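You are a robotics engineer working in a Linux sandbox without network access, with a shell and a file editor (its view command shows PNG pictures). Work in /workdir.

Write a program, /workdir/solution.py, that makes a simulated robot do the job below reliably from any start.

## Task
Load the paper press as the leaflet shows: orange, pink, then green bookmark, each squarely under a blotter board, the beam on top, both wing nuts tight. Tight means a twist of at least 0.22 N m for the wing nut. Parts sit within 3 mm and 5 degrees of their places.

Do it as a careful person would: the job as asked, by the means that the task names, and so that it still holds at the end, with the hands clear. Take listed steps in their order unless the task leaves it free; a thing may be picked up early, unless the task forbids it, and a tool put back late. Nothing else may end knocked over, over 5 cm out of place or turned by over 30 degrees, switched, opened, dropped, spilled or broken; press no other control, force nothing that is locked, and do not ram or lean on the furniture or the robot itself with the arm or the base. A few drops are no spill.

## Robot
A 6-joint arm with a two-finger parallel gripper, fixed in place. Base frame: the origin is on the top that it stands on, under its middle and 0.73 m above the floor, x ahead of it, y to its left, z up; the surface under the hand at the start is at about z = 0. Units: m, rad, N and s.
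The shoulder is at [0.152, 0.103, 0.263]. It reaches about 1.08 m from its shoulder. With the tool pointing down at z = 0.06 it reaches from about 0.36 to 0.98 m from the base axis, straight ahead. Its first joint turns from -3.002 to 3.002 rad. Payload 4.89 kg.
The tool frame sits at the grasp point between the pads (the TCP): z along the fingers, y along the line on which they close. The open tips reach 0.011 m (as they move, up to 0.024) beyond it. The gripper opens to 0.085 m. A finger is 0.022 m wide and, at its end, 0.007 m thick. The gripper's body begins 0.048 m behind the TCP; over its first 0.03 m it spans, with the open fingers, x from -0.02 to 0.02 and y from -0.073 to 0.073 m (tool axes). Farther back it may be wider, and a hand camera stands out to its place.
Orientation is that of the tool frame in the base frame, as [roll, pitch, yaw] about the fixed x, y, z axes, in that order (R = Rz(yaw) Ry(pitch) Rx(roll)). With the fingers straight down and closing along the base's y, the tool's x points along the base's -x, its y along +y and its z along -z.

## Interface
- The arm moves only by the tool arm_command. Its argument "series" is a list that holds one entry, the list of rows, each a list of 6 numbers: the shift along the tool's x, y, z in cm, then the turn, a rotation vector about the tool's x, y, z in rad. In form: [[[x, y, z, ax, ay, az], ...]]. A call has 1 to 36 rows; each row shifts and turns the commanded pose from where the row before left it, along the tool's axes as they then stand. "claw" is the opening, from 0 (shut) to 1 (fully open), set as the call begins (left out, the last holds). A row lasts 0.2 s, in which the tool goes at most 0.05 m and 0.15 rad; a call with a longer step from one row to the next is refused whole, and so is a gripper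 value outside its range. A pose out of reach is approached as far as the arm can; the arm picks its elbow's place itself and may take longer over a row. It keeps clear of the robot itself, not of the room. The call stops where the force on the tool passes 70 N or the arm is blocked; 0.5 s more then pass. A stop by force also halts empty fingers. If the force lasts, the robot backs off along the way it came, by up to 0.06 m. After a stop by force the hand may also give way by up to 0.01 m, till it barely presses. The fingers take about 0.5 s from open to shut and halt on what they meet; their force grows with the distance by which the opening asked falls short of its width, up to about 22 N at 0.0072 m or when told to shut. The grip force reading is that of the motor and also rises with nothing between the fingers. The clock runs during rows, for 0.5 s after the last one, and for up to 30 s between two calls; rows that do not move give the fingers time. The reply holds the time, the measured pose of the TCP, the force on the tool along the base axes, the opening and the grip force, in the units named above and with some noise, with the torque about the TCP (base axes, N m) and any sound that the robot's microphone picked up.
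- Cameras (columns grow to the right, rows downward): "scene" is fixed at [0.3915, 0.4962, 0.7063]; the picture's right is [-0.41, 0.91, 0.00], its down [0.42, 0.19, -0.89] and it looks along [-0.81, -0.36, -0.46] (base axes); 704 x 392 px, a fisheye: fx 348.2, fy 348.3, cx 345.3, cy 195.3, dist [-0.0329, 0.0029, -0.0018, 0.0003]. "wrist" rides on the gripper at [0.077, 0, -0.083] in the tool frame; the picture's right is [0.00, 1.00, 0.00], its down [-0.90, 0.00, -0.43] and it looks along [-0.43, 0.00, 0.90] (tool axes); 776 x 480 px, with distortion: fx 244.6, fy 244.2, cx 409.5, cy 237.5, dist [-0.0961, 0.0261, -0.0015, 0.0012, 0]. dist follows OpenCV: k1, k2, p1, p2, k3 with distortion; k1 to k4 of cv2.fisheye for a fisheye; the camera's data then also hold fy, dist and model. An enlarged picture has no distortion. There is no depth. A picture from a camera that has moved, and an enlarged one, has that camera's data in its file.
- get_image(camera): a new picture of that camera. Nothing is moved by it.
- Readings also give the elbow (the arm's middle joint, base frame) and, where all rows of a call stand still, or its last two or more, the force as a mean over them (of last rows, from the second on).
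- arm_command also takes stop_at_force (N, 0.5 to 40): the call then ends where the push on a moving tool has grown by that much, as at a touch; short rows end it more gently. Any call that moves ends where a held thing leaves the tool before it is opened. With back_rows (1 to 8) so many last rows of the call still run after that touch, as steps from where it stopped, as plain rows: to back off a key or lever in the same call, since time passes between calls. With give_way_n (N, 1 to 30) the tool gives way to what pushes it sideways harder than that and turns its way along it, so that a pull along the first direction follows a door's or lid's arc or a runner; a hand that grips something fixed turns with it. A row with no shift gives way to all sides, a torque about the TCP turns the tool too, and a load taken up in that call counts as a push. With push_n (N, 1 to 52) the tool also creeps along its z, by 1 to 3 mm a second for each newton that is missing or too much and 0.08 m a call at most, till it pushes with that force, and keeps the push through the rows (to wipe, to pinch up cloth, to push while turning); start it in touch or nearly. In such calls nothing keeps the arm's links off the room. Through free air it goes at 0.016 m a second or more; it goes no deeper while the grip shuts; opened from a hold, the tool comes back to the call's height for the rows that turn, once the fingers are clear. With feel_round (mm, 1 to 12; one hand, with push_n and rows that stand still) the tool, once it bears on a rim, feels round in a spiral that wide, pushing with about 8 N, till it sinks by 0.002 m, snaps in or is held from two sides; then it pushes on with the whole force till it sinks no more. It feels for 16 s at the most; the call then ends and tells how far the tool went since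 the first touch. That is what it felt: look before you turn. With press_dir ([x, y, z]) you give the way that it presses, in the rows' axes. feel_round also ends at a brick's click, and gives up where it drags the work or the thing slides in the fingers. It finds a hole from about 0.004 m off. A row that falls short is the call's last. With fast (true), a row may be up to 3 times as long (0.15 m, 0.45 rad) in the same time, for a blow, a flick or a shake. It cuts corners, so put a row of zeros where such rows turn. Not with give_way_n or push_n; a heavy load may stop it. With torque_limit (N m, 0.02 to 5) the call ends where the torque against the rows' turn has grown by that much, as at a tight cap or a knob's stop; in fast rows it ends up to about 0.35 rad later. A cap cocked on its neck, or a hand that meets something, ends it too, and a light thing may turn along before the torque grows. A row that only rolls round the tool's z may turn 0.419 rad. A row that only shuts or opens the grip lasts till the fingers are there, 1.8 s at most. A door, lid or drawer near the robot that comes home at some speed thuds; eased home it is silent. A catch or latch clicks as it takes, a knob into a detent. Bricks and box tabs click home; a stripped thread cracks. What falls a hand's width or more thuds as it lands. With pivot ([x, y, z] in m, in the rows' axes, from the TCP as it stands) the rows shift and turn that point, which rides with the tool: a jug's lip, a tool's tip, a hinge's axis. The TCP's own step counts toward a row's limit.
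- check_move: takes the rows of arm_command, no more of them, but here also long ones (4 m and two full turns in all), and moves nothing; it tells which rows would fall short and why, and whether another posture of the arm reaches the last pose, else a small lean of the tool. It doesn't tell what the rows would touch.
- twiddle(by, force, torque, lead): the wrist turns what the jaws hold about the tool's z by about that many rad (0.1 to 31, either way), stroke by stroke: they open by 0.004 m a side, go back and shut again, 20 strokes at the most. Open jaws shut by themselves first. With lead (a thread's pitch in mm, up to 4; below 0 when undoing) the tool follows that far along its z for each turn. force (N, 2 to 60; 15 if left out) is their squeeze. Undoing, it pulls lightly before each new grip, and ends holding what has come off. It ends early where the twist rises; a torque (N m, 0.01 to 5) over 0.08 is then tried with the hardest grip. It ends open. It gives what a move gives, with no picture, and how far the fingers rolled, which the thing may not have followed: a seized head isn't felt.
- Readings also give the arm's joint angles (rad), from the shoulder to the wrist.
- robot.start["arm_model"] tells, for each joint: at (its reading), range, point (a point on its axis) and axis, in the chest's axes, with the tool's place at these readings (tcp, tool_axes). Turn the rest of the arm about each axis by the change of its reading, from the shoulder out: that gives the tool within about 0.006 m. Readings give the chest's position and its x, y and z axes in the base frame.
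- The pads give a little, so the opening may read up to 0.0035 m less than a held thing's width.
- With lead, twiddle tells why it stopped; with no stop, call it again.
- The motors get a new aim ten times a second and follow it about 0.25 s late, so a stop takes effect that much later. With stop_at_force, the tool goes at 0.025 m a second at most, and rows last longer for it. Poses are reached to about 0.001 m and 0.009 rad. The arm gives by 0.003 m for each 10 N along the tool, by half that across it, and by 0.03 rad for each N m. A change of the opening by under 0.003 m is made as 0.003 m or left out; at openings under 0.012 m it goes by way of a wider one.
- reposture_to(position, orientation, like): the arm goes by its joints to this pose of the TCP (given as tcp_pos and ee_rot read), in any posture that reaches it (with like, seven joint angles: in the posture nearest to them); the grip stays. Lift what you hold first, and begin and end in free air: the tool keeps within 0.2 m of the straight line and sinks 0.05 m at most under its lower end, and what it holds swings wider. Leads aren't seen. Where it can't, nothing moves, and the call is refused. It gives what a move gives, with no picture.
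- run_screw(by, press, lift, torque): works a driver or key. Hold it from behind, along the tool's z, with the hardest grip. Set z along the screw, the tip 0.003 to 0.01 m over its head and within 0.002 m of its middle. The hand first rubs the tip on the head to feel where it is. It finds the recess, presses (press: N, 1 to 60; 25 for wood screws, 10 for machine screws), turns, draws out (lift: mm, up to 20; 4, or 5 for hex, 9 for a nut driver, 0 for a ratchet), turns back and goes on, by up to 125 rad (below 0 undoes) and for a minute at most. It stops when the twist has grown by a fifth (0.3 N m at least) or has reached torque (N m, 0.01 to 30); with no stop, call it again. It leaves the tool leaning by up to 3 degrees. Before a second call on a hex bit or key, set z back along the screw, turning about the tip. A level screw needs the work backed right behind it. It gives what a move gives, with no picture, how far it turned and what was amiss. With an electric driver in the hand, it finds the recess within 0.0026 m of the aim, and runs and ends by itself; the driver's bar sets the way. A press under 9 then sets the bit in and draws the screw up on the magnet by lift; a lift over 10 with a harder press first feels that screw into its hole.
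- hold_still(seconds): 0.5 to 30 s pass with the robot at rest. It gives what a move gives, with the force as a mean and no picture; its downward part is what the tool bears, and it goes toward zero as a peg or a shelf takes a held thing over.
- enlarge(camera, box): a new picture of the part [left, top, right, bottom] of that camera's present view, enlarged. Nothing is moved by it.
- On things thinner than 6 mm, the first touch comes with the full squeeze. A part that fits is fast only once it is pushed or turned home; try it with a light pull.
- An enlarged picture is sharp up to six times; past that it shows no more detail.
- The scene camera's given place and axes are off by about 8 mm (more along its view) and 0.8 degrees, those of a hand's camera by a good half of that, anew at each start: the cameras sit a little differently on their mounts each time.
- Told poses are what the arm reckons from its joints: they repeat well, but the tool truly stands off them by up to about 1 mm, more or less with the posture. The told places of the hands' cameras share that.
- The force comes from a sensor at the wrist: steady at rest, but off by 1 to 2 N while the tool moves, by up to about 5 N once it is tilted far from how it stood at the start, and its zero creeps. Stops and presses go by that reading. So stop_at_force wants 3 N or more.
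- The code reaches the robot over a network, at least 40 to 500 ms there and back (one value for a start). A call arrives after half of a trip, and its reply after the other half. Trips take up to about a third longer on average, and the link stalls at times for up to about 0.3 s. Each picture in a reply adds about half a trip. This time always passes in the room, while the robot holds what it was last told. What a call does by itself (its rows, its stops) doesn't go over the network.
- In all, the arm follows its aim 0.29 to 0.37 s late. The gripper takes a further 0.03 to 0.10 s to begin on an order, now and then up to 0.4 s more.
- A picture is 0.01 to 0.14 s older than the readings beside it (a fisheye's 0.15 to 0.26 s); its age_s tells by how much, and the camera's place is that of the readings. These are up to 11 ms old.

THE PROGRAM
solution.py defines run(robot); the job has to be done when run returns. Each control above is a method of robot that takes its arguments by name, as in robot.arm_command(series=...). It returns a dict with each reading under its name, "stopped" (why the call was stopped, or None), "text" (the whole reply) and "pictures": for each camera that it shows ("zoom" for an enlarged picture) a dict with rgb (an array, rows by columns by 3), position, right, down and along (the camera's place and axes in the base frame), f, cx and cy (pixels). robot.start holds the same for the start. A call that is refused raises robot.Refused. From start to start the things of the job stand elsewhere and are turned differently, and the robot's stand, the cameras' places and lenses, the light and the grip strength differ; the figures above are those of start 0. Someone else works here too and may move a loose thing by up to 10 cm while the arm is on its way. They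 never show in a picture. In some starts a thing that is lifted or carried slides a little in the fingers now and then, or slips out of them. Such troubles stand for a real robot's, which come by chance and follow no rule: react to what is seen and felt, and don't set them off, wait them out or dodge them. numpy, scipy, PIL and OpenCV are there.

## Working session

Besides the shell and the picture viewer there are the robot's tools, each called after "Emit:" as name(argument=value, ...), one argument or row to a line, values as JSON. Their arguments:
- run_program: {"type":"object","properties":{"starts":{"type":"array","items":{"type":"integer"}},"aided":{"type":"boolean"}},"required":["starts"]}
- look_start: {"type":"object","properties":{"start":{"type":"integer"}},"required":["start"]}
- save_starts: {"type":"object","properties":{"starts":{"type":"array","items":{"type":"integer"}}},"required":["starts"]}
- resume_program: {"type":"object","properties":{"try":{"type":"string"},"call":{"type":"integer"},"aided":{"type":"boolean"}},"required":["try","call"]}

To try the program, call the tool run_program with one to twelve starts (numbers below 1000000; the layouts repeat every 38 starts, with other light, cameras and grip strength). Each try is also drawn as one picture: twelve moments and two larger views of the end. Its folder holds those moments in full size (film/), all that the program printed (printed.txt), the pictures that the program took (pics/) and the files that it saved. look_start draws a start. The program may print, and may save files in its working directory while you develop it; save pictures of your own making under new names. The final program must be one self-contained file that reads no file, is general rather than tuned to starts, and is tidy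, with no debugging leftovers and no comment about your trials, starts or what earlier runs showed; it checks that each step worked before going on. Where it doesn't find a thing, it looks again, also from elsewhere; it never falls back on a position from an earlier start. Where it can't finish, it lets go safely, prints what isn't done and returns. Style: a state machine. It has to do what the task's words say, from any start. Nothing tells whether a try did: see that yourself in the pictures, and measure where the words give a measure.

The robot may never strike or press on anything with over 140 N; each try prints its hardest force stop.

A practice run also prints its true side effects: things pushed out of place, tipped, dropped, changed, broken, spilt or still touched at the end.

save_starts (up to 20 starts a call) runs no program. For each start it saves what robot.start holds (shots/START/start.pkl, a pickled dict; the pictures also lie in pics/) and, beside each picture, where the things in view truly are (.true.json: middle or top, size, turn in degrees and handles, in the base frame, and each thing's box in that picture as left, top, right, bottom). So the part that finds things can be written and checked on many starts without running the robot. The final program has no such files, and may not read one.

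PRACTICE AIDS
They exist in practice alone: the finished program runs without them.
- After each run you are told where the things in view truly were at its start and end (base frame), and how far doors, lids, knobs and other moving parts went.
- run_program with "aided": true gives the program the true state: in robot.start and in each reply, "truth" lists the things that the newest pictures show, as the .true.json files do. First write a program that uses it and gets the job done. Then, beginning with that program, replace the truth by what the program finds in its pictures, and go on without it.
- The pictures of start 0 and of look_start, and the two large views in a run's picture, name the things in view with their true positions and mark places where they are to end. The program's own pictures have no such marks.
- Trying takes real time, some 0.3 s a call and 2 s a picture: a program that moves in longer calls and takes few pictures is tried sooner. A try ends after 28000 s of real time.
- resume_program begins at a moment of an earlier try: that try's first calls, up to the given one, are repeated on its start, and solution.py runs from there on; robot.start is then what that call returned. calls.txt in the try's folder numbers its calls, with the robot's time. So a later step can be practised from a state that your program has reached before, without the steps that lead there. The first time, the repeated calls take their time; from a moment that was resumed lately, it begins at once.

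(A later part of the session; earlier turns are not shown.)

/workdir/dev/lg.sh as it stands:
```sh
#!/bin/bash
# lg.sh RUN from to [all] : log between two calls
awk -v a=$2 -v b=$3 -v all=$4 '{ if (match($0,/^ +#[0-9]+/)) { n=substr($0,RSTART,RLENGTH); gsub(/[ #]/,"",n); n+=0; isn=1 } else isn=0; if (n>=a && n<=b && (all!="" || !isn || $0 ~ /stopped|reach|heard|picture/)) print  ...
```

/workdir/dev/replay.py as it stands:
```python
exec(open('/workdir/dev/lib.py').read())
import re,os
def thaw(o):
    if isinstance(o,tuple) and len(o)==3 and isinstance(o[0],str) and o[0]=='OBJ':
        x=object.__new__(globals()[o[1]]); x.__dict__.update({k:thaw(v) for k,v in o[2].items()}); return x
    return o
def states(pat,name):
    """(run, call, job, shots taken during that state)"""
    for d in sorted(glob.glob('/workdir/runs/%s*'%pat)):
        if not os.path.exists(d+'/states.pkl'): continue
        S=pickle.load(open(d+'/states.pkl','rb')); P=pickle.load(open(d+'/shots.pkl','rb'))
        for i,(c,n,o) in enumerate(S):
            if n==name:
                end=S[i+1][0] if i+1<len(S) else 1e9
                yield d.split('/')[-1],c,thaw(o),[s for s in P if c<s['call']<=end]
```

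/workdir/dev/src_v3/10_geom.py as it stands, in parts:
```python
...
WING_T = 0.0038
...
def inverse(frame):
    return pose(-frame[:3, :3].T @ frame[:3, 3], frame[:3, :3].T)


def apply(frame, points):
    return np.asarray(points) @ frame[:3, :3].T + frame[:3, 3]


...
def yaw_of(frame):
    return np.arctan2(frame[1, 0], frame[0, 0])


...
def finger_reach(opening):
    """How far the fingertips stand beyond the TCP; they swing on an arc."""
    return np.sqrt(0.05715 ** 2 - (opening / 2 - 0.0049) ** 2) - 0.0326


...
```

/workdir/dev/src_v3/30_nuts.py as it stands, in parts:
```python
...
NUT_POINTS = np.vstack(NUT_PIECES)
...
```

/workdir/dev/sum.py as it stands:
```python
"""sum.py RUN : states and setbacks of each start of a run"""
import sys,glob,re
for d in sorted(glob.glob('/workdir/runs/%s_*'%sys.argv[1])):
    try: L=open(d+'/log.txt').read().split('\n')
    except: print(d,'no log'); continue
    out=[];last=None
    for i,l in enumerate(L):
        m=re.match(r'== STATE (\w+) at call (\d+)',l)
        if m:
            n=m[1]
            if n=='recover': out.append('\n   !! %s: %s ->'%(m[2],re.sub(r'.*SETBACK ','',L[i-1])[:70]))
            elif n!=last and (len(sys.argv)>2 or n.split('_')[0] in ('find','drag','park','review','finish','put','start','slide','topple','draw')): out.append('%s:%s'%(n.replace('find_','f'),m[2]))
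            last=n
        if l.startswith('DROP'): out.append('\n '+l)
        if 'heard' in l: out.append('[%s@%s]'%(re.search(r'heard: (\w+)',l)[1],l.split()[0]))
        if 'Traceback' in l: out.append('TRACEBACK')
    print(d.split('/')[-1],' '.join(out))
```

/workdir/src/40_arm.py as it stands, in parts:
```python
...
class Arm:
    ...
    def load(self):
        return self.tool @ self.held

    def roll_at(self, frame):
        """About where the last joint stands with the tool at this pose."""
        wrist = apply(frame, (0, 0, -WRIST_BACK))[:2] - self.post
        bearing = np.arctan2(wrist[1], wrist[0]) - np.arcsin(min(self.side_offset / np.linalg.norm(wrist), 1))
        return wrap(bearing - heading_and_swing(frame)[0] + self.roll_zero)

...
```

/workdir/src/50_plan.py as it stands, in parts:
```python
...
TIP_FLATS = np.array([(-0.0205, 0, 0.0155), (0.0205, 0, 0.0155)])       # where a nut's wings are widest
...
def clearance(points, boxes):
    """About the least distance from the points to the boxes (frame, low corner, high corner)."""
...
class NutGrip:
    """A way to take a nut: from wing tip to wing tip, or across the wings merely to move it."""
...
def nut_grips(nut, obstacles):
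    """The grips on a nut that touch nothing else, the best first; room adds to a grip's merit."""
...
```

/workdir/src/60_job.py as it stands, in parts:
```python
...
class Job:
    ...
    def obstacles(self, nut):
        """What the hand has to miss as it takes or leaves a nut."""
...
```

```bash
cd /workdir; python dev/sum.py 038 | cut -c1-230 | awk '/^038/{n=0} n++<5' ; echo; dev/lg.sh 038_start42 0 8 a | head -24; dev/lg.sh 038_start1/ 26 100 | grep -v picture | head -70
```

```text
038_start1 fpress:0 fnut:26 park_nut:40 fnut:47 park_nut:68 
   !! 74: there is no room to set a wing nut down -> park_nut:74 
   !! 80: there is no room to set a wing nut down -> fnut:83 park_nut:98 fnut:105 park_nut:118 fnut:125 park_nut:138 fnut:145 park_nut:158 
   !! 164: there is no room to set a wing nut down -> park_nut:164 
   !! 170: there is no room to set a wing nut down -> fnut:173 park_nut:188 
038_start11 fpress:0 fnut:26 park_nut:39 fnut:46 park_nut:68 
   !! 74: there is no room to set a wing nut down -> park_nut:74 
   !! 80: there is no room to set a wing nut down -> fnut:83 park_nut:98 
   !! 104: there is no room to set a wing nut down -> park_nut:104 
   !! 110: there is no room to set a wing nut down -> fnut:113 park_nut:128 
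038_start12 fpress:0 fnut:26 park_nut:59 fnut:66 fpart:72 fpart:101 fpart:125 fpart:149 fpart:178 fpart:208 fpart:243 fnut:269 start_nut:284 fnut:359 start_nut:372 finish:511
038_start17 fpress:0 fnut:26 park_nut:40 
   !! 44: the held part slipped out of the fingers -> fnut:46 park_nut:62 
   !! 64: the held part slipped out of the fingers -> fnut:66 fpart:80 fpart:103 fpart:128 fpart:153 
   !! 171: the held part slipped out of the fingers -> fpart:173 
   !! 192: the held part slipped out of the fingers -> fpart:194 fpart:224 fpart:248 fpart:276 fnut:304 start_nut:317 fnut:392 start_nut:405 finish:529
038_start18 fpress:0 fnut:26 park_nut:39 fnut:46 park_nut:59 
   !! 63: the held part slipped out of the fingers -> fnut:65 park_nut:80 fnut:87 
   !! 124: a wing nut was not found -> fnut:126 
   !! 157: a wing nut was not found -> fnut:159 
   !! 204: a wing nut was not found -> fnut:206 
038_start21 fpress:0 fnut:26 park_nut:39 fnut:46 park_nut:67 
   !! 69: the held part slipped out of the fingers -> fnut:71 park_nut:87 [thud@#89] 
   !! 89: the held part slipped out of the fingers -> fnut:91 park_nut:106 fnut:113 park_nut:126 fnut:133 park_nut:147 fnut:154 park_nut:167 fnut:174 park_nut:187 fnut:194 park_nut:207 fnut:214 park_nut:227 
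   !! 230: the held part slipped out of the fingers -> fnut:232 park_nut:247 fnut:254 park_nut:267 
   !! 269: the held part slipped out of the fingers -> fnut:271 fpart:279 fpart:305 fpart:329 fpart:351 fpart:380 fpart:408 fpart:437 fnut:465 start_nut:478 fnut:553 start_nut:566 finish:705
038_start24 fpress:0 fnut:26 
   !! 32: there is no room to take a wing nut -> fnut:34 park_nut:47 fnut:54 park_nut:78 fnut:85 fpart:91 fpart:118 fpart:144 
   !! 157: the held part slipped out of the fingers -> fpart:159 fpart:210 fpart:236 
   !! 251: the held part slipped out of the fingers -> fpart:253 fpart:279 fpart:309 fnut:333 start_nut:346 fnut:425 start_nut:438 finish:572
038_start27 fpress:0 fnut:26 park_nut:40 fnut:47 park_nut:68 fnut:75 park_nut:88 fnut:95 park_nut:108 
   !! 112: the held part slipped out of the fingers -> fnut:114 fpart:122 fpart:145 fpart:170 fpart:195 fpart:224 fpart:248 fpart:277 fnut:302 start_nut:315 fnut:393 start_nut:406 finish:532
038_start3 fpress:0 fnut:26 park_nut:39 fnut:46 park_nut:67 
   !! 73: there is no room to set a wing nut down -> park_nut:73 
   !! 79: there is no room to set a wing nut down -> fnut:82 park_nut:98 fnut:105 park_nut:118 
   !! 124: there is no room to set a wing nut down -> park_nut:124 
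   !! 130: there is no room to set a wing nut down -> fnut:133 park_nut:148 
038_start42 fpress:0 
   !! 1: a pose was not reached -> fpress:3 
   !! 4: a pose was not reached -> fpress:6 
   !! 7: a pose was not reached -> fpress:9 
   !! 10: a pose was not reached -> fpress:12 
038_start5 fpress:0 fnut:26 park_nut:39 fnut:46 park_nut:67 fnut:74 fpart:80 fpart:104 fpart:131 fpart:153 fpart:185 fpart:207 fpart:236 fnut:264 start_nut:277 fnut:353 start_nut:366 finish:503
038_start7 fpress:0 fnut:26 park_nut:39 fnut:48 park_nut:69 fnut:76 fpart:82 fpart:107 fpart:132 fpart:157 fpart:189 fpart:214 fpart:245 fnut:269 start_nut:282 fnut:360 start_nut:373 finish:508

 #0 t0.0 (-265.6 -728.4 436.1|0.4 0.1 -179.9) w85.3 g0.0 F[0. 0. 0.] Tz0.000 q6 -2.16 
 #0 picture 0
== STATE find_press at call 0
> find_press
 #1 t1.1 (-265.3 -726.3 436.0|0.4 0.1 -179.9) w85.3 g0.1 F[-0.5 -0.6 -0.5] Tz0.000 q6 -2.16 out of reach, approached as far as the arm can: row 1 (row 1: the arm would meet the robot's body; short by 
 ! find_press SETBACK a pose was not reached
== STATE recover at call 1
> recover
> release
 #2 t2.6 (-265.3 -726.3 435.9|0.4 0.1 -179.9) w85.3 g0.0 F[-0.7 -0.7 -0.6] Tz-0.010 q6 -2.16
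 #3 t4.0 (-264.6 -725.8 469.1|0.0 -0.1 -179.9) w85.3 g0.1 F[ 0.2  0.5 -0.3] Tz-0.020 q6 -2.16 out of reach, approached as far as the arm can: row 2 (row 2: joint 3 at its end (1 is at the shoulder); s
 < release None  (0.0s)
 < recover choose  (0.0s)
== STATE find_press at call 3
> find_press
 #4 t5.4 (-259.7 -715.1 469.1|0.1 -0.1 -179.9) w85.3 g0.2 F[-0.5 -0.2  0. ] Tz-0.010 q6 -2.17 out of reach, approached as far as the arm can: row 1 (row 1: the arm would meet the robot's body; short b
 ! find_press SETBACK a pose was not reached
== STATE recover at call 4
> recover
> release
 #5 t6.9 (-259.7 -715.1 469.1|0.0 -0.1 -179.9) w85.3 g0.1 F[-0.5 -0.1  0.3] Tz-0.010 q6 -2.17
 #6 t8.3 (-259.5 -714.5 489.1|-0.4 -0.5 -179.9) w85.3 g0.0 F[-0.2 -0.2  0. ] Tz0.000 q6 -2.17 out of reach, approached as far as the arm can: row 2 (row 2: joint 3 at its end (1 is at the shoulder); s
 < release None  (0.0s)
 < recover choose  (0.0s)awk: fatal: cannot open file `/workdir/runs/038_start1/*/log.txt' for reading: No such file or directory
```

```bash
cd /workdir && grep -v picture runs/038_start42/log.txt | grep "^ *#" | sed -n '2p;4p;5p;20p;40p;100p' | cut -c1-420; python - <<'E'
import pickle,glob
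import numpy as np
np.set_printoptions(precision=3,suppress=True)
for f in sorted(glob.glob('/workdir/shots/*/start.pkl'),key=lambda f:int(f.split('/')[-2])):
    s=pickle.load(open(f,'rb'))
    if s['tcp_pos'][0]<0.05: print(f.split('/')[-2],s['tcp_pos'],s['ee_rot'],np.array(s['joint angles']),s['elbow'])
print(s['arm_model'])
E
```

```text
      #1 t1.1 (-265.3 -726.3 436.0|0.4 0.1 -179.9) w85.3 g0.1 F[-0.5 -0.6 -0.5] Tz0.000 q6 -2.16 out of reach, approached as far as the arm can: row 1 (row 1: the arm would meet the robot's body; short by 0.024 m and 0.0 rad)
      #3 t4.0 (-264.6 -725.8 469.1|0.0 -0.1 -179.9) w85.3 g0.1 F[ 0.2  0.5 -0.3] Tz-0.020 q6 -2.16 out of reach, approached as far as the arm can: row 2 (row 2: joint 3 at its end (1 is at the shoulder); short by 0.007 m and 0.0 rad)
      #4 t5.4 (-259.7 -715.1 469.1|0.1 -0.1 -179.9) w85.3 g0.2 F[-0.5 -0.2  0. ] Tz-0.010 q6 -2.17 out of reach, approached as far as the arm can: row 1 (row 1: the arm would meet the robot's body; short by 0.033 m and 0.0 rad)
      #19 t25.1 (-249.8 -692.6 525.8|-0.4 -1.4 -179.9) w85.3 g0.0 F[ 0.4 -0.6 -0.6] Tz0.000 q6 -2.17 out of reach, approached as far as the arm can: row 1 (row 1: the arm would meet the robot's body; short by 0.023 m and 0.0 rad)
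      #39 t51.0 (-245.3 -681.6 559.2|-2.1 -5.0 -179.8) w85.3 g0.1 F[-0.6 -0.1 -0.9] Tz-0.010 q6 -2.18 out of reach, approached as far as the arm can: row 1 (row 1: joint 3 at its end (1 is at the shoulder); short by 0.008 m and 0.0 rad)
      #99 t128.3 (-243.9 -678.7 566.2|-2.9 -5.4 -179.7) w85.3 g0.0 F[ 0.   0.  -0.2] Tz-0.010 q6 -2.18 out of reach, approached as far as the arm can: row 1 (row 1: joint 3 at its end (1 is at the shoulder); short by 0.013 m and 0.0 rad)
5 [-0.1775, -0.7554, 0.2766] [-3.142, 0.0, -3.14] [-2.046  0.757  0.     0.949  1.707  1.571 -2.047] [-0.0671, -0.2631, 0.5718]
6 [0.038, -0.4678, 0.3492] [3.142, -0.002, 3.142] [-1.908 -0.073  0.     1.89   1.817  1.573 -1.908] [0.0772, 0.0271, 0.6868]
15 [-0.1922, -0.7519, 0.3061] [3.141, 0.0, 3.142] [-2.065  0.752  0.     0.883  1.635  1.571 -2.065] [-0.0711, -0.2589, 0.573]
16 [-0.0071, -0.4738, 0.324] [-3.142, 0.0, 3.141] [-1.995 -0.031  0.     1.918  1.887  1.571 -1.997] [0.0721, 0.009, 0.6879]
17 [0.0311, -0.5939, 0.2779] [-3.14, 0.0, -3.142] [-1.848  0.279  0.     1.688  1.969  1.571 -1.847] [0.0352, -0.1151, 0.6708]
20 [-0.1181, -0.7674, 0.2656] [-3.14, -0.001, -3.14] [-1.97   0.75   0.     0.991  1.744  1.573 -1.97 ] [-0.046, -0.2699, 0.5741]
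24 [-0.0385, -0.5592, 0.2772] [-3.142, 0.0, 3.14] [-1.983  0.222  0.     1.765  1.986  1.571 -1.983] [0.0291, -0.0891, 0.6779]
25 [-0.1545, -0.7601, 0.3234] [-3.141, 0.0, -3.14] [-2.018  0.74   0.     0.86   1.6    1.571 -2.018] [-0.0571, -0.262, 0.5769]
29 [-0.1424, -0.7628, 0.2529] [3.142, 0.0, -3.14] [-2.002  0.761  0.     1.005  1.766  1.571 -2.002] [-0.0561, -0.269, 0.5709]
36 [-0.2161, -0.7453, 0.2266] [-3.14, -0.002, 3.141] [-2.094  0.792  0.     1.019  1.813  1.573 -2.094] [-0.0849, -0.2651, 0.5619]
{'at': [-1.17757, -0.07889, 0.0, 2.04029, 1.96245, 1.57202, -1.17967], 'range': [[-2.96706, 2.96706], [-1.65806, 1.95477], [0.0, 0.0], [0.03491, 2.86234], [-1.15192, 4.76475], [-2.96706, 2.96706], [-3.05433, 3.05433]], 'point': [[0.06, 0.0, 0.0], [0.1875, 0.0529, 0.0], [0.1875, 0.0529, 0.0], [0.0536, 0.0336, 0.4237], [0.1925, -0.3012, 0.2744], [0.3098, -0.2525, 0.2744], [0.3481, -0.345, 0.1745]], 'axis': [[0.0, 0.0, 1.0], [0.9237, 0.3832, 0.0], [0.0, 0.0, 0.0], [0.9237, 0.3832, 0.0], [-0.9237, -0.3832, 0.0], [-0.3832, 0.9237, -0.001], [-0.0008, -0.0014, -1.0]], 'slides': [False, False, False, False, False, False, False], 'tcp': [0.348, -0.3452, 0.0325], 'tool_axes': [[-1.0, -0.0021, 0.0008], [-0.0021, 1.0, -0.0014], [-0.0008, -0.0014, -1.0]]}
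```

```bash
cd /workdir && sed -i 's#/workdir/runs/$1\*/log.txt#/workdir/runs/$1/log.txt#' dev/lg.sh; dev/lg.sh 038_start1 47 125 | grep -v picture | cut -c1-190| head -70
```

```text
 < park_nut find_nut  (0.0s)
== STATE find_nut at call 47
> find_nut
> inspect_nut [  50. -600.   13.]
 < find_nut (50.3 -604.6 -0.2|0.0 0.0 -179.1)  (0.3s)
 < inspect_nut (50.3 -604.6 -0.2|0.0 0.0 -179.1)  (0.4s)
 < find_nut choose  (0.4s)
== STATE find_nut at call 53
> find_nut
 < brass_spots [[ 146. -600.   12.] [  52. -604.   12.]]  (0.1s)
 < brass_spots [[ 156. -596.   42.] [  70. -598.   42.]]  (0.1s)
 < brass_seen [[ 146. -600.   12.] [  52. -604.   12.]]  (0.2s)
> inspect_nut [ 146. -600.   12.]
 < fit_nut Fit(149.1 -592.8 8.4|89.9 -18.5 -17.4) s0.73 seen1.00 [0.74 0.8  0.66]  (1.9s)
 < find_nut (149.1 -592.8 8.4|89.9 -18.5 -17.4)  (2.8s)
 < inspect_nut (149.1 -592.8 8.4|89.9 -18.5 -17.4)  (2.9s)
 < find_nut take_nut  (3.1s)
== STATE take_nut at call 61
> take_nut
 < take_nut park_nut tips True stands True span 0.0410 (141.9 -609.8 23.4|0.0 0.0 -112.8) (0.7s)
== STATE park_nut at call 68
> park_nut
 unreachable (49.7 -691.3 26.8|53.4 -53.4 78.0) would fall short: row 10, 11, 12 (row 10: joint 3 at its end (1 is at the shoulder); short by 0.011 m and 0.262 rad; no clear posture reaches 
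 unreachable (49.7 -731.3 26.8|53.4 -53.4 78.0) would fall short: row 10, 11, 12 (row 10: joint 3 at its end (1 is at the shoulder); short by 0.019 m and 0.436 rad; no clear posture reaches 
 unreachable (79.7 -691.3 26.8|53.4 -53.4 78.0) would fall short: row 10, 11, 12 (row 10: joint 3 at its end (1 is at the shoulder); short by 0.011 m and 0.262 rad; no clear posture reaches 
 unreachable (79.7 -731.3 26.8|53.4 -53.4 78.0) would fall short: row 10, 11, 12 (row 10: joint 3 at its end (1 is at the shoulder); short by 0.019 m and 0.436 rad; no clear posture reaches 
 unreachable (19.7 -691.3 26.8|53.4 -53.4 78.0) would fall short: row 10, 11, 12 (row 10: joint 3 at its end (1 is at the shoulder); short by 0.011 m and 0.262 rad; no clear posture reaches 
 unreachable (19.7 -731.3 26.8|53.4 -53.4 78.0) would fall short: row 10, 11, 12 (row 10: joint 3 at its end (1 is at the shoulder); short by 0.019 m and 0.436 rad; no clear posture reaches 
 ! park_nut SETBACK there is no room to set a wing nut down
== STATE recover at call 74
> recover
 < recover park_nut  (0.0s)
== STATE park_nut at call 74
> park_nut
 unreachable (49.7 -691.3 26.8|53.4 -53.4 78.0) would fall short: row 10, 11, 12 (row 10: joint 3 at its end (1 is at the shoulder); short by 0.011 m and 0.262 rad; no clear posture reaches 
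 unreachable (49.7 -731.3 26.8|53.4 -53.4 78.0) would fall short: row 10, 11, 12 (row 10: joint 3 at its end (1 is at the shoulder); short by 0.019 m and 0.436 rad; no clear posture reaches 
 unreachable (79.7 -691.3 26.8|53.4 -53.4 78.0) would fall short: row 10, 11, 12 (row 10: joint 3 at its end (1 is at the shoulder); short by 0.011 m and 0.262 rad; no clear posture reaches 
 unreachable (79.7 -731.3 26.8|53.4 -53.4 78.0) would fall short: row 10, 11, 12 (row 10: joint 3 at its end (1 is at the shoulder); short by 0.019 m and 0.436 rad; no clear posture reaches 
 unreachable (19.7 -691.3 26.8|53.4 -53.4 78.0) would fall short: row 10, 11, 12 (row 10: joint 3 at its end (1 is at the shoulder); short by 0.011 m and 0.262 rad; no clear posture reaches 
 unreachable (19.7 -731.3 26.8|53.4 -53.4 78.0) would fall short: row 10, 11, 12 (row 10: joint 3 at its end (1 is at the shoulder); short by 0.019 m and 0.436 rad; no clear posture reaches 
 ! park_nut SETBACK there is no room to set a wing nut down
== STATE recover at call 80
> recover
> release
 #81 t129.7 (141.9 -610.3 23.3|-0.0 0.0 -112.6) w40.7 g15.9 F[ 0.3  0.  -0.2] Tz0.010 q6 -2.83 stopped in row 13: FORCE
 < release None  (0.0s)
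 < recover choose  (0.0s)
== STATE find_nut at call 83
> find_nut
 < brass_spots [[ 146. -600.   12.] [  52. -604.   12.]]  (0.1s)
 < brass_spots [[ 156. -594.   42.] [  70. -598.   42.]]  (0.1s)
 < brass_seen [[ 146. -600.   12.] [  52. -604.   12.]]  (0.2s)
> inspect_nut [ 146. -600.   12.]
 < fit_nut Fit(146.9 -591.0 8.0|84.2 -33.1 -0.8) s0.84 seen1.00 [0.78 0.92 0.81]  (2.2s)
 < find_nut (146.9 -591.0 8.0|84.2 -33.1 -0.8)  (3.1s)
 < inspect_nut (146.9 -591.0 8.0|84.2 -33.1 -0.8)  (3.3s)
 < find_nut take_nut  (3.4s)
== STATE take_nut at call 91
> take_nut
 < take_nut park_nut tips False stands False span 0.0221 (142.8 -601.2 25.2|0.0 0.0 157.8) (0.8s)
== STATE park_nut at call 98
> park_nut
 #102 t167.6 (50.6 -520.2 25.0|0.0 0.1 -0.1) w20.7 g38.8 F[ 0.1 -0.2  0.7] Tz0.000 q6 1.29 stopped in row 10: FORCE
 < park_nut find_nut  (0.0s)
== STATE find_nut at call 105
> find_nut
> inspect_nut [  50. -520.    8.]
 < fit_nut Fit(51.1 -531.0 8.1|-22.2 -116.5 -114.9) s0.73 seen1.00 [0.86 0.59 0.77]  (2.0s)
 < find_nut (51.1 -531.0 8.1|-22.2 -116.5 -114.9)  (3.1s)
 < inspect_nut (51.1 -531.0 8.1|-22.2 -116.5 -114.9)  (3.2s)
```

```bash
cd /workdir && cat dev/nuts.py | head -30; dev/lg.sh 038_start18 39 130 | grep -v "picture\|STATE\|^> \(find\|park\|take\|rec\)\|brass_spots\|< find_nut" | cut -c1-170| head -50
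```

```text
"""nuts.py RUN_start... : each take of a nut"""
import sys,glob,re,pickle
sys.path.insert(0,'/workdir/dev')
from lib import *
for pat in sys.argv[1:]:
  for d in sorted(glob.glob('/workdir/runs/%s*'%pat)):
    S=pickle.load(open(d+'/states.pkl','rb')); L=open(d+'/log.txt').read().split('\n')
    calls={}
    for l in L:
        m=re.match(r' +#(\d+) t',l)
        if m: calls[int(m[1])]=l
    print('==',d.split('/')[-1])
    for i,(c,n,o) in enumerate(S):
        if n!='take_nut': continue
        J=o[2]; nut=J['nut']; c2,n2,o2=S[i+1]; g=o2[2]['grip']
        t=nut[:3,2]; wing=np.degrees(np.arcsin(abs(nut[2,0])))
        s='%4d nut(%4.0f %4.0f %4.1f) tilt %3.0f wing %2.0f'%(c,*nut[:3,3]*1e3,np.degrees(tilt_of(nut)),wing)
        if g:
            g=g[2]; h=g['held']; left=np.degrees(tilt_of(pose(rotation=pointing_down(0,STANDING_LEAN))@h))
            s+=' | tips %d stands %d span %.1f lean %3.0f left %3.0f tipflat %s'%(g['by_tips'],g['stands_it'],g['span']*1e3,np.degrees(np.arcsin(g['tool'][2,0])),left,np.round((apply(h,TIP_FLATS).mean(0)-(0,0,finger_reach(g['span'])))*1e3,1))
        ws=[re.search(r' w([\d.]+) g([\d.]+)',calls[k]).groups() for k in range(c2-2,c2+1) if k in calls]
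        s+=' w '+' '.join('%s/%s'%w for w in ws)+' -> '+n2
        if n2=='park_nut':
            c3,n3,_=S[i+2]; s+=' '+n3
            st=[calls[k] for k in range(c2,c3+1) if k in calls and 'force on' in calls[k]]
            if st: s+=' '+re.search(r'\((.*?)\|',st[0])[1]
        print(s)
 < take_nut park_nut tips False stands False span 0.0225 (321.0 -605.6 31.9|0.0 0.0 49.7) (1.2s)
 #43 t82.7 (53.3 -519.8 32.7|0.1 0.0 0.7) w11.3 g19.3 F[0.3 0.3 1.4] Tz0.020 q6 1.28 stopped in row 9: FORCE
 < park_nut find_nut  (0.0s)
> inspect_nut [  50. -520.    8.]
 < fit_nut Fit(59.3 -525.0 8.1|-21.5 117.2 115.5) s0.86 seen1.00 [0.88 0.82 0.88]  (2.2s)
 < inspect_nut (59.3 -525.0 8.1|-21.5 117.2 115.5)  (3.3s)
 #56 t102.9 (58.5 -506.7 21.1|0.1 -0.1 90.9) w48.3 g0.1 F[0.2 0.2 0.6] Tz0.010 q6 -0.29 stopped in row 8: FORCE
 < take_nut park_nut tips True stands True span 0.0398 (59.1 -506.5 23.5|0.0 0.0 90.7) (0.9s)
 #63 t114.1 (49.8 -530.1 22.4|53.2 -53.6 78.1) w32.9 g0.1 F[ 0.9  1.6 -0.5] Tz-0.030 q6 -0.07 stopped in row 9: the held thing left the tool
 ! park_nut SETBACK the held part slipped out of the fingers
> release
 < release None  (0.0s)
 < recover choose  (0.0s)
 < brass_seen [[ 144. -356.   12.] [  54. -544.   12.] [ 304. -294.   12.]]  (0.2s)
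> inspect_nut [ 144. -356.   12.]
 < fit_nut Fit(148.0 -348.7 7.9|88.8 -15.8 -15.0) s0.79 seen1.00 [0.78 0.92 0.67]  (2.0s)
 < inspect_nut (148.0 -348.7 7.9|88.8 -15.8 -15.0)  (3.1s)
 < take_nut park_nut tips True stands True span 0.0410 (141.7 -366.1 23.4|0.0 0.0 -109.7) (0.8s)
 #84 t156.5 (49.6 -530.4 25.5|53.5 -53.6 77.9) w40.7 g22.8 F[0.8 2.6 0.7] Tz-0.040 q6 -0.07 stopped in row 9: FORCE
 < park_nut find_nut  (0.0s)
> inspect_nut [  50. -519.   12.]
 < fit_nut Fit(49.4 -523.4 -0.8|-0.9 3.2 179.1) s0.78 seen1.00 [0.66 0.79 0.96]  (1.7s)
 < inspect_nut (49.4 -523.4 -0.8|-0.9 3.2 179.1)  (2.8s)
 < brass_seen [[  54. -536.   12.] [ 304. -294.   12.]]  (0.2s)
> inspect_nut [ 304. -294.   12.]
 < inspect_nut None  (0.9s)
 < brass_seen [[  54. -526.   12.]]  (0.2s)
 < brass_seen []  (0.2s)
 < brass_seen [[  50. -536.   12.]]  (0.2s)
 < brass_seen [[  46. -552.   12.]]  (0.2s)
> inspect_nut [  46. -552.   12.]
 < fit_nut None  (1.8s)
 < inspect_nut None  (3.2s)
 ! find_nut SETBACK a wing nut was not found
> release
 < release None  (0.0s)
 < recover choose  (0.0s)
 < brass_seen [[  54. -536.   12.] [ 302. -292.   12.]]  (0.2s)
> inspect_nut [ 302. -292.   12.]
```

```bash
cd /workdir && python dev/nuts.py 038_start21 | cut -c1-200 | head -60
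```

```text
== 038_start21
  32 nut( 104 -584  8.5) tilt  92 wing  3 | tips 1 stands 1 span 41.1 lean   0 left  24 tipflat [-3.   0.  -6.8] w 40.8/19.3 40.8/18.9 40.8/18.9 -> park_nut find_nut 50.4 -531.6 25.7
  60 nut( 321 -482  8.1) tilt  92 wing 21 | tips 0 stands 0 span 22.3 lean   0 left  91 tipflat [ 0.1  4.6 -0.2] w 15.2/29.9 15.2/30.3 15.2/29.8 -> park_nut recover
  79 nut( 177 -425  7.8) tilt  91 wing 20 | tips 0 stands 0 span 22.2 lean   0 left  91 tipflat [ 0.  -4.6 -6.5] w 20.8/39.4 20.8/39.8 20.8/39.9 -> park_nut recover
  99 nut(  74 -496  8.1) tilt  90 wing 21 | tips 0 stands 0 span 22.0 lean   0 left  90 tipflat [ 3.  -4.5 -7.2] w 20.8/39.8 20.8/39.7 20.8/39.7 -> park_nut find_nut 46.4 -679.9 25.6
 119 nut(  50 -689  8.0) tilt  92 wing 21 | tips 0 stands 0 span 22.4 lean   0 left  90 tipflat [-0.1 -4.6 -6.5] w 20.8/40.0 20.8/40.2 20.8/39.9 -> park_nut find_nut 49.8 -679.5 25.0
 139 nut(  50 -690  7.8) tilt  91 wing 20 | tips 0 stands 0 span 22.3 lean   0 left  90 tipflat [-0.1 -4.6 -6.4] w 20.8/40.2 20.8/39.5 20.8/39.9 -> park_nut find_nut 49.9 -680.1 25.7
 160 nut(  49 -691  7.6) tilt  91 wing 20 | tips 0 stands 0 span 22.3 lean   0 left  90 tipflat [-0.1 -4.6 -6.3] w 20.8/39.9 20.8/39.5 20.8/40.3 -> park_nut find_nut 49.7 -679.8 25.2
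 180 nut(  50 -691  7.0) tilt  91 wing 19 | tips 0 stands 0 span 22.3 lean   0 left  90 tipflat [-0.  -4.6 -5.6] w 20.8/39.9 20.8/40.4 20.8/39.9 -> park_nut find_nut 50.3 -680.2 25.1
 200 nut(  50 -691  7.6) tilt  91 wing 20 | tips 0 stands 0 span 22.3 lean   0 left  90 tipflat [-0.1 -4.6 -6.2] w 20.8/39.5 20.8/39.9 20.8/40.0 -> park_nut find_nut 50.2 -680.2 25.2
 220 nut(  50 -691  7.7) tilt  91 wing 20 | tips 0 stands 0 span 22.3 lean   0 left  90 tipflat [-0.  -4.6 -6.3] w 20.8/39.9 20.8/40.0 20.8/40.2 -> park_nut recover
 240 nut(  27 -773  6.0) tilt  88 wing 19 | tips 0 stands 0 span 22.4 lean   0 left  90 tipflat [ 0.1 -4.6 -5.5] w 20.8/39.5 20.8/39.7 20.8/39.7 -> park_nut find_nut
 260 nut(  48 -690  7.8) tilt  91 wing 19 | tips 1 stands 1 span 40.0 lean   0 left  23 tipflat [-3.   0.  -6.4] w 39.6/16.0 39.6/15.9 39.6/15.9 -> park_nut recover
 471 nut(  51 -529 -0.5) tilt   0 wing  0 | tips 1 stands 0 span 41.0 lean   0 left  69 tipflat [ 0.  0. -8.] w 40.8/19.3 40.8/18.7 40.8/38.3 -> start_nut
 559 nut( 161 -673 -0.4) tilt   0 wing  0 | tips 1 stands 0 span 41.0 lean   0 left  69 tipflat [ 0.  0. -8.] w 40.8/19.3 40.8/18.6 40.8/38.3 -> start_nut
```

```bash
cd /workdir && dev/lg.sh 038_start21 113 128 | grep -v "picture\|STATE" | cut -c1-250| head -20; cat > dev/t_g2.py <<'E'
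exec(open('/workdir/dev/replay.py').read())
for run,c,J,P in states('038_start21','take_nut'):
    if c not in (99,119,260): continue
    print(c,J.brass,len(J.bad_grips))
    ob=[b for b in J.obstacles(J.nut) if clearance([apply(J.nut,(0,0,.004))],[b])>0]
    for g in itertools.islice(nut_grips(J.nut,ob),4): print('  ',g.by_tips,g.stands_it,'%.2f'%g.merit,g.tool[:3,3]*1e3,np.degrees(yaw_of(g.tool)).round(),J.arm.roll_at(g.tool).round(2))
    for q in range(4):
        g=NutGrip(J.nut,q,0,0,0,.008,.008); h=apply(inverse(g.tool),apply(J.nut,TIP_FLATS)); print('   q',q,g.holds,g.stands_it,'%.2f'%g.merit,(finger_reach(g.span)+WING_T/2-h[:,2].max())*1e3,h[:,0]*1e3,apply(J.nut,NUT_POINTS)[:,2].min()*1e3,apply(J.nut,TIP_FLATS)[:,2]*1e3)
E
python dev/t_g2.py
```

```text
 < park_nut find_nut  (0.0s)
> find_nut
> inspect_nut [  50. -681.    8.]
 < fit_nut Fit(49.8 -689.2 8.0|-30.1 119.6 118.4) s0.79 seen1.00 [0.86 0.71 0.83]  (2.3s)
 < find_nut (49.8 -689.2 8.0|-30.1 119.6 118.4)  (3.3s)
 < inspect_nut (49.8 -689.2 8.0|-30.1 119.6 118.4)  (3.4s)
 < find_nut take_nut  (3.4s)
> take_nut
 < take_nut park_nut tips False stands False span 0.0224 (48.5 -678.4 25.2|0.0 0.0 8.3) (1.0s)
> park_nut
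99 [array([ 0.05, -0.53,  0.01]), array([ 0.08, -0.51,  0.01])] 0
   False False 1.82 [  81.93 -504.14   25.22] -154.0 -2.25
   False False 1.82 [  81.93 -504.14   25.22] 26.0 0.89
   False False 1.64 [  84.63 -502.83   25.22] -154.0 -2.24
   False False 1.64 [  84.63 -502.83   25.22] 26.0 0.9
   q 0 True False 2.00 1.726911642723733 [-19.14  19.12] -0.956328928285826 [15.56  0.83]
   q 1 True False 1.06 1.726911642723733 [0. 0.] -0.956328928285826 [15.56  0.83]
   q 2 True False 2.00 1.7269116427237607 [ 19.14 -19.12] -0.956328928285826 [15.56  0.83]
   q 3 True True 3.38 1.726911642723733 [ 0. -0.] -0.956328928285826 [15.56  0.83]
119 [array([ 0.05, -0.53,  0.01]), array([ 0.05, -0.68,  0.01])] 0
   False False 2.00 [  48.52 -678.42   25.2 ] 8.0 1.21
   False False 2.00 [  48.52 -678.42   25.2 ] -172.0 -1.93
   False False 1.82 [  51.49 -677.99   25.2 ] 8.0 1.21
   False False 1.82 [  45.55 -678.86   25.2 ] 8.0 1.2
   q 0 True False 2.00 1.18180212734122 [-19.11  19.25] -1.5630950411214626 [14.73  0.28]
   q 1 False False 0.98 1.18180212734122 [0. 0.] -1.5630950411214626 [14.73  0.28]
   q 2 True False 2.00 1.18180212734122 [ 19.11 -19.25] -1.5630950411214626 [14.73  0.28]
   q 3 False True 3.28 1.18180212734122 [0. 0.] -1.5630950411214626 [14.73  0.28]
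260 [array([ 0.05, -0.53,  0.01]), array([ 0.05, -0.68,  0.01])] 0
   True True 3.53 [  48.07 -671.44   23.52] 89.0 -0.2
   True True 3.35 [  48.12 -668.44   23.52] 89.0 -0.2
   True True 3.35 [  48.01 -674.44   23.52] 89.0 -0.2
   True True 3.23 [  48.07 -671.44   23.52] 89.0 -0.2
   q 0 True False 2.00 1.552804964556051 [-19.3   19.39] -1.187624739045311 [14.21  0.65]
   q 1 True False 1.03 1.552804964556051 [0. 0.] -1.187624739045311 [14.21  0.65]
   q 2 True False 2.00 1.552804964556051 [ 19.3  -19.39] -1.187624739045311 [14.21  0.65]
   q 3 True True 3.35 1.552804964556051 [0. 0.] -1.187624739045311 [14.21  0.65]
```

Emit:
save_starts(
  starts=[38,39,40,41,43,44,45,46,47,48,49,50,51,52,53,54,55,56,57,58],
)

```text
shots/38: start.pkl, pics/000_scene.true.json, pics/000_wrist.true.json
shots/39: start.pkl, pics/000_scene.true.json, pics/000_wrist.true.json
shots/40: start.pkl, pics/000_scene.true.json, pics/000_wrist.true.json
shots/41: start.pkl, pics/000_scene.true.json, pics/000_wrist.true.json
shots/43: start.pkl, pics/000_scene.true.json, pics/000_wrist.true.json
shots/44: start.pkl, pics/000_scene.true.json, pics/000_wrist.true.json
shots/45: start.pkl, pics/000_scene.true.json, pics/000_wrist.true.json
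shots/46: start.pkl, pics/000_scene.true.json, pics/000_wrist.true.json
shots/47: start.pkl, pics/000_scene.true.json, pics/000_wrist.true.json
shots/48: start.pkl, pics/000_scene.true.json, pics/000_wrist.true.json
shots/49: start.pkl, pics/000_scene.true.json, pics/000_wrist.true.json
shots/50: start.pkl, pics/000_scene.true.json, pics/000_wrist.true.json
shots/51: start.pkl, pics/000_scene.true.json, pics/000_wrist.true.json
shots/52: start.pkl, pics/000_scene.true.json, pics/000_wrist.true.json
shots/53: start.pkl, pics/000_scene.true.json, pics/000_wrist.true.json
shots/54: start.pkl, pics/000_scene.true.json, pics/000_wrist.true.json
shots/55: start.pkl, pics/000_scene.true.json, pics/000_wrist.true.json
shots/56: start.pkl, pics/000_scene.true.json, pics/000_wrist.true.json
shots/57: start.pkl, pics/000_scene.true.json, pics/000_wrist.true.json
shots/58: start.pkl, pics/000_scene.true.json, pics/000_wrist.true.json
```

Emit:
save_starts(
  starts=[59,60,61,62,63,64,65,66,67,68,69,70,71,72,73,74,75,76,77,78],
)

```text
shots/59: start.pkl, pics/000_scene.true.json, pics/000_wrist.true.json
shots/60: start.pkl, pics/000_scene.true.json, pics/000_wrist.true.json
shots/61: start.pkl, pics/000_scene.true.json, pics/000_wrist.true.json
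shots/62: start.pkl, pics/000_scene.true.json, pics/000_wrist.true.json
shots/63: start.pkl, pics/000_scene.true.json, pics/000_wrist.true.json
shots/64: start.pkl, pics/000_scene.true.json, pics/000_wrist.true.json
shots/65: start.pkl, pics/000_scene.true.json, pics/000_wrist.true.json
shots/66: start.pkl, pics/000_scene.true.json, pics/000_wrist.true.json
shots/67: start.pkl, pics/000_scene.true.json, pics/000_wrist.true.json
shots/68: start.pkl, pics/000_scene.true.json, pics/000_wrist.true.json
shots/69: start.pkl, pics/000_scene.true.json, pics/000_wrist.true.json
shots/70: start.pkl, pics/000_scene.true.json, pics/000_wrist.true.json
shots/71: start.pkl, pics/000_scene.true.json, pics/000_wrist.true.json
shots/72: start.pkl, pics/000_scene.true.json, pics/000_wrist.true.json
shots/73: start.pkl, pics/000_scene.true.json, pics/000_wrist.true.json
shots/74: start.pkl, pics/000_scene.true.json, pics/000_wrist.true.json
shots/75: start.pkl, pics/000_scene.true.json, pics/000_wrist.true.json
shots/76: start.pkl, pics/000_scene.true.json, pics/000_wrist.true.json
shots/77: start.pkl, pics/000_scene.true.json, pics/000_wrist.true.json
shots/78: start.pkl, pics/000_scene.true.json, pics/000_wrist.true.json
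```

```bash
cd /workdir && python - <<'E'
import pickle,glob,json,os
import numpy as np
np.set_printoptions(precision=2,suppress=True)
S={int(f.split('/')[-2]):pickle.load(open(f,'rb')) for f in glob.glob('/workdir/shots/*/start.pkl')}
def base(n):
    for c in ('wrist','scene'):
        T=json.load(open(f'shots/{n}/pics/000_{c}.true.json')); T=T if isinstance(T,list) else T.get('things',T)
        for t in T:
            if t['name']=='press base': return np.array(t['centre'][:2])
for n in range(38,79):
    if n in S:
        s=S[n]; a=S[n%38]; print(n,np.array(a['tcp_pos']),np.array(s['tcp_pos']),'q1 %.2f'%s['joint angles'][0],np.array(s['ee_rot']),base(n%38),base(n))
E
```

```text
38 [ 0.55 -0.26  0.28] [-0.16 -0.76  0.34] q1 -2.02 [ 3.14  0.   -3.14] [ 0.25 -0.55] [ 0.25 -0.55]
39 [ 0.41 -0.23  0.28] [ 0.56 -0.31  0.29] q1 -0.78 [3.14 0.   3.14] [ 0.24 -0.54] [ 0.24 -0.54]
40 [ 0.41 -0.25  0.31] [-0.11 -0.77  0.32] q1 -1.96 [-3.14  0.   -3.14] [ 0.24 -0.53] [ 0.24 -0.53]
41 [ 0.11 -0.62  0.26] [ 0.41 -0.27  0.3 ] q1 -0.96 [-3.14  0.    3.14] [ 0.25 -0.53] [ 0.24 -0.53]
43 [-0.18 -0.76  0.28] [-0.13 -0.76  0.34] q1 -1.99 [3.14 0.   3.14] [ 0.24 -0.53] [ 0.24 -0.53]
44 [ 0.04 -0.47  0.35] [ 0.1  -0.51  0.3 ] q1 -1.75 [-3.14  0.   -3.14] [ 0.24 -0.48] [ 0.24 -0.48]
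45 [ 0.43 -0.23  0.31] [ 0.42 -0.4   0.31] q1 -1.09 [-3.14 -0.    3.14] [ 0.24 -0.53] [ 0.24 -0.53]
46 [ 0.4  -0.41  0.31] [ 0.13 -0.45  0.3 ] q1 -1.72 [ 3.14  0.   -3.14] [ 0.25 -0.48] [ 0.25 -0.48]
47 [ 0.24 -0.5   0.3 ] [ 0.06 -0.64  0.26] q1 -1.78 [3.14 0.   3.14] [ 0.24 -0.53] [ 0.24 -0.53]
48 [ 0.33 -0.33  0.26] [ 0.46 -0.44  0.26] q1 -1.06 [-3.14  0.   -3.14] [ 0.24 -0.53] [ 0.24 -0.53]
49 [ 0.17 -0.42  0.34] [ 0.3  -0.44  0.3 ] q1 -1.34 [-3.14  0.   -3.14] [ 0.26 -0.44] [ 0.26 -0.44]
50 [ 0.46 -0.19  0.32] [-0.04 -0.56  0.32] q1 -1.98 [ 3.14  0.   -3.14] [ 0.24 -0.43] [ 0.24 -0.43]
51 [ 0.59 -0.21  0.31] [-0.03 -0.51  0.33] q1 -2.00 [ 3.14  0.   -3.14] [ 0.25 -0.48] [ 0.25 -0.48]
52 [ 0.53 -0.25  0.27] [-0.01 -0.54  0.3 ] q1 -1.95 [-3.14  0.    3.14] [ 0.24 -0.6 ] [ 0.24 -0.6 ]
53 [-0.19 -0.75  0.31] [ 0.14 -0.44  0.26] q1 -1.70 [3.14 0.   3.14] [ 0.24 -0.53] [ 0.24 -0.53]
54 [-0.01 -0.47  0.32] [ 0.42 -0.47  0.27] q1 -1.14 [-3.14  0.   -3.14] [ 0.24 -0.43] [ 0.24 -0.43]
55 [ 0.03 -0.59  0.28] [ 0.5  -0.31  0.25] q1 -0.87 [ 3.14 -0.    3.14] [ 0.24 -0.56] [ 0.24 -0.56]
56 [ 0.14 -0.57  0.32] [ 0.17 -0.41  0.32] q1 -1.62 [-3.14  0.   -3.14] [ 0.24 -0.53] [ 0.24 -0.53]
57 [ 0.31 -0.46  0.34] [ 0.03 -0.62  0.34] q1 -1.84 [ 3.14  0.   -3.14] [ 0.24 -0.53] [ 0.24 -0.53]
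58 [-0.12 -0.77  0.27] [ 0.43 -0.46  0.25] q1 -1.13 [ 3.14  0.   -3.14] [ 0.24 -0.53] [ 0.24 -0.53]
59 [ 0.31 -0.45  0.33] [ 0.18 -0.47  0.34] q1 -1.61 [ 3.14  0.   -3.14] [ 0.24 -0.53] [ 0.24 -0.53]
60 [ 0.4 -0.3  0.3] [-0.1  -0.77  0.31] q1 -1.95 [-3.14  0.    3.14] [ 0.24 -0.48] [ 0.24 -0.48]
61 [ 0.17 -0.43  0.3 ] [ 0.1  -0.58  0.28] q1 -1.73 [3.14 0.   3.14] [ 0.24 -0.53] [ 0.24 -0.53]
62 [-0.04 -0.56  0.28] [ 0.28 -0.57  0.34] q1 -1.43 [3.14 0.   3.14] [ 0.25 -0.55] [ 0.25 -0.55]
63 [-0.15 -0.76  0.32] [ 0.31 -0.54  0.35] q1 -1.36 [-3.14  0.    3.14] [ 0.25 -0.55] [ 0.25 -0.55]
64 [ 0.36 -0.4   0.25] [ 0.22 -0.54  0.26] q1 -1.51 [ 3.14 -0.   -3.14] [ 0.25 -0.59] [ 0.25 -0.59]
65 [ 0.43 -0.39  0.29] [ 0.18 -0.55  0.33] q1 -1.60 [-3.14  0.   -3.14] [ 0.25 -0.55] [ 0.25 -0.55]
66 [ 0.39 -0.45  0.31] [ 0.34 -0.37  0.35] q1 -1.22 [ 3.14 -0.01 -3.14] [ 0.24 -0.58] [ 0.24 -0.58]
67 [-0.14 -0.76  0.25] [ 0.26 -0.54  0.32] q1 -1.46 [-3.14  0.    3.14] [ 0.24 -0.55] [ 0.24 -0.55]
68 [ 0.08 -0.5   0.25] [-0.22 -0.74  0.23] q1 -2.10 [-3.14 -0.   -3.14] [ 0.24 -0.58] [ 0.24 -0.58]
69 [ 0.12 -0.44  0.35] [ 0.42 -0.48  0.28] q1 -1.15 [-3.14 -0.   -3.14] [ 0.24 -0.48] [ 0.24 -0.48]
70 [ 0.31 -0.34  0.26] [ 0.23 -0.42  0.35] q1 -1.49 [-3.14  0.   -3.14] [ 0.24 -0.58] [ 0.24 -0.58]
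71 [ 0.19 -0.44  0.28] [ 0.04 -0.57  0.31] q1 -1.84 [-3.14  0.   -3.14] [ 0.24 -0.53] [ 0.24 -0.53]
72 [ 0.31 -0.33  0.26] [ 0.21 -0.41  0.28] q1 -1.53 [ 3.14  0.   -3.14] [ 0.24 -0.48] [ 0.24 -0.48]
73 [ 0.48 -0.36  0.35] [ 0.08 -0.5   0.26] q1 -1.81 [-3.14  0.    3.14] [ 0.24 -0.59] [ 0.24 -0.59]
74 [-0.22 -0.75  0.23] [ 0.28 -0.43  0.26] q1 -1.39 [-3.14  0.   -3.14] [ 0.27 -0.53] [ 0.27 -0.53]
75 [ 0.35 -0.35  0.3 ] [ 0.41 -0.24  0.27] q1 -0.91 [ 3.14  0.   -3.14] [ 0.26 -0.43] [ 0.26 -0.43]
76 [ 0.55 -0.26  0.28] [-0.3  -0.71  0.44] q1 -2.21 [-3.14  0.   -3.14] [ 0.25 -0.55] [ 0.25 -0.55]
77 [ 0.41 -0.23  0.28] [ 0.42 -0.3   0.3 ] q1 -0.98 [3.14 0.   3.14] [ 0.24 -0.54] [ 0.24 -0.54]
78 [ 0.41 -0.25  0.31] [ 0.42 -0.32  0.33] q1 -1.02 [-3.14  0.   -3.14] [ 0.24 -0.53] [ 0.24 -0.53]
```

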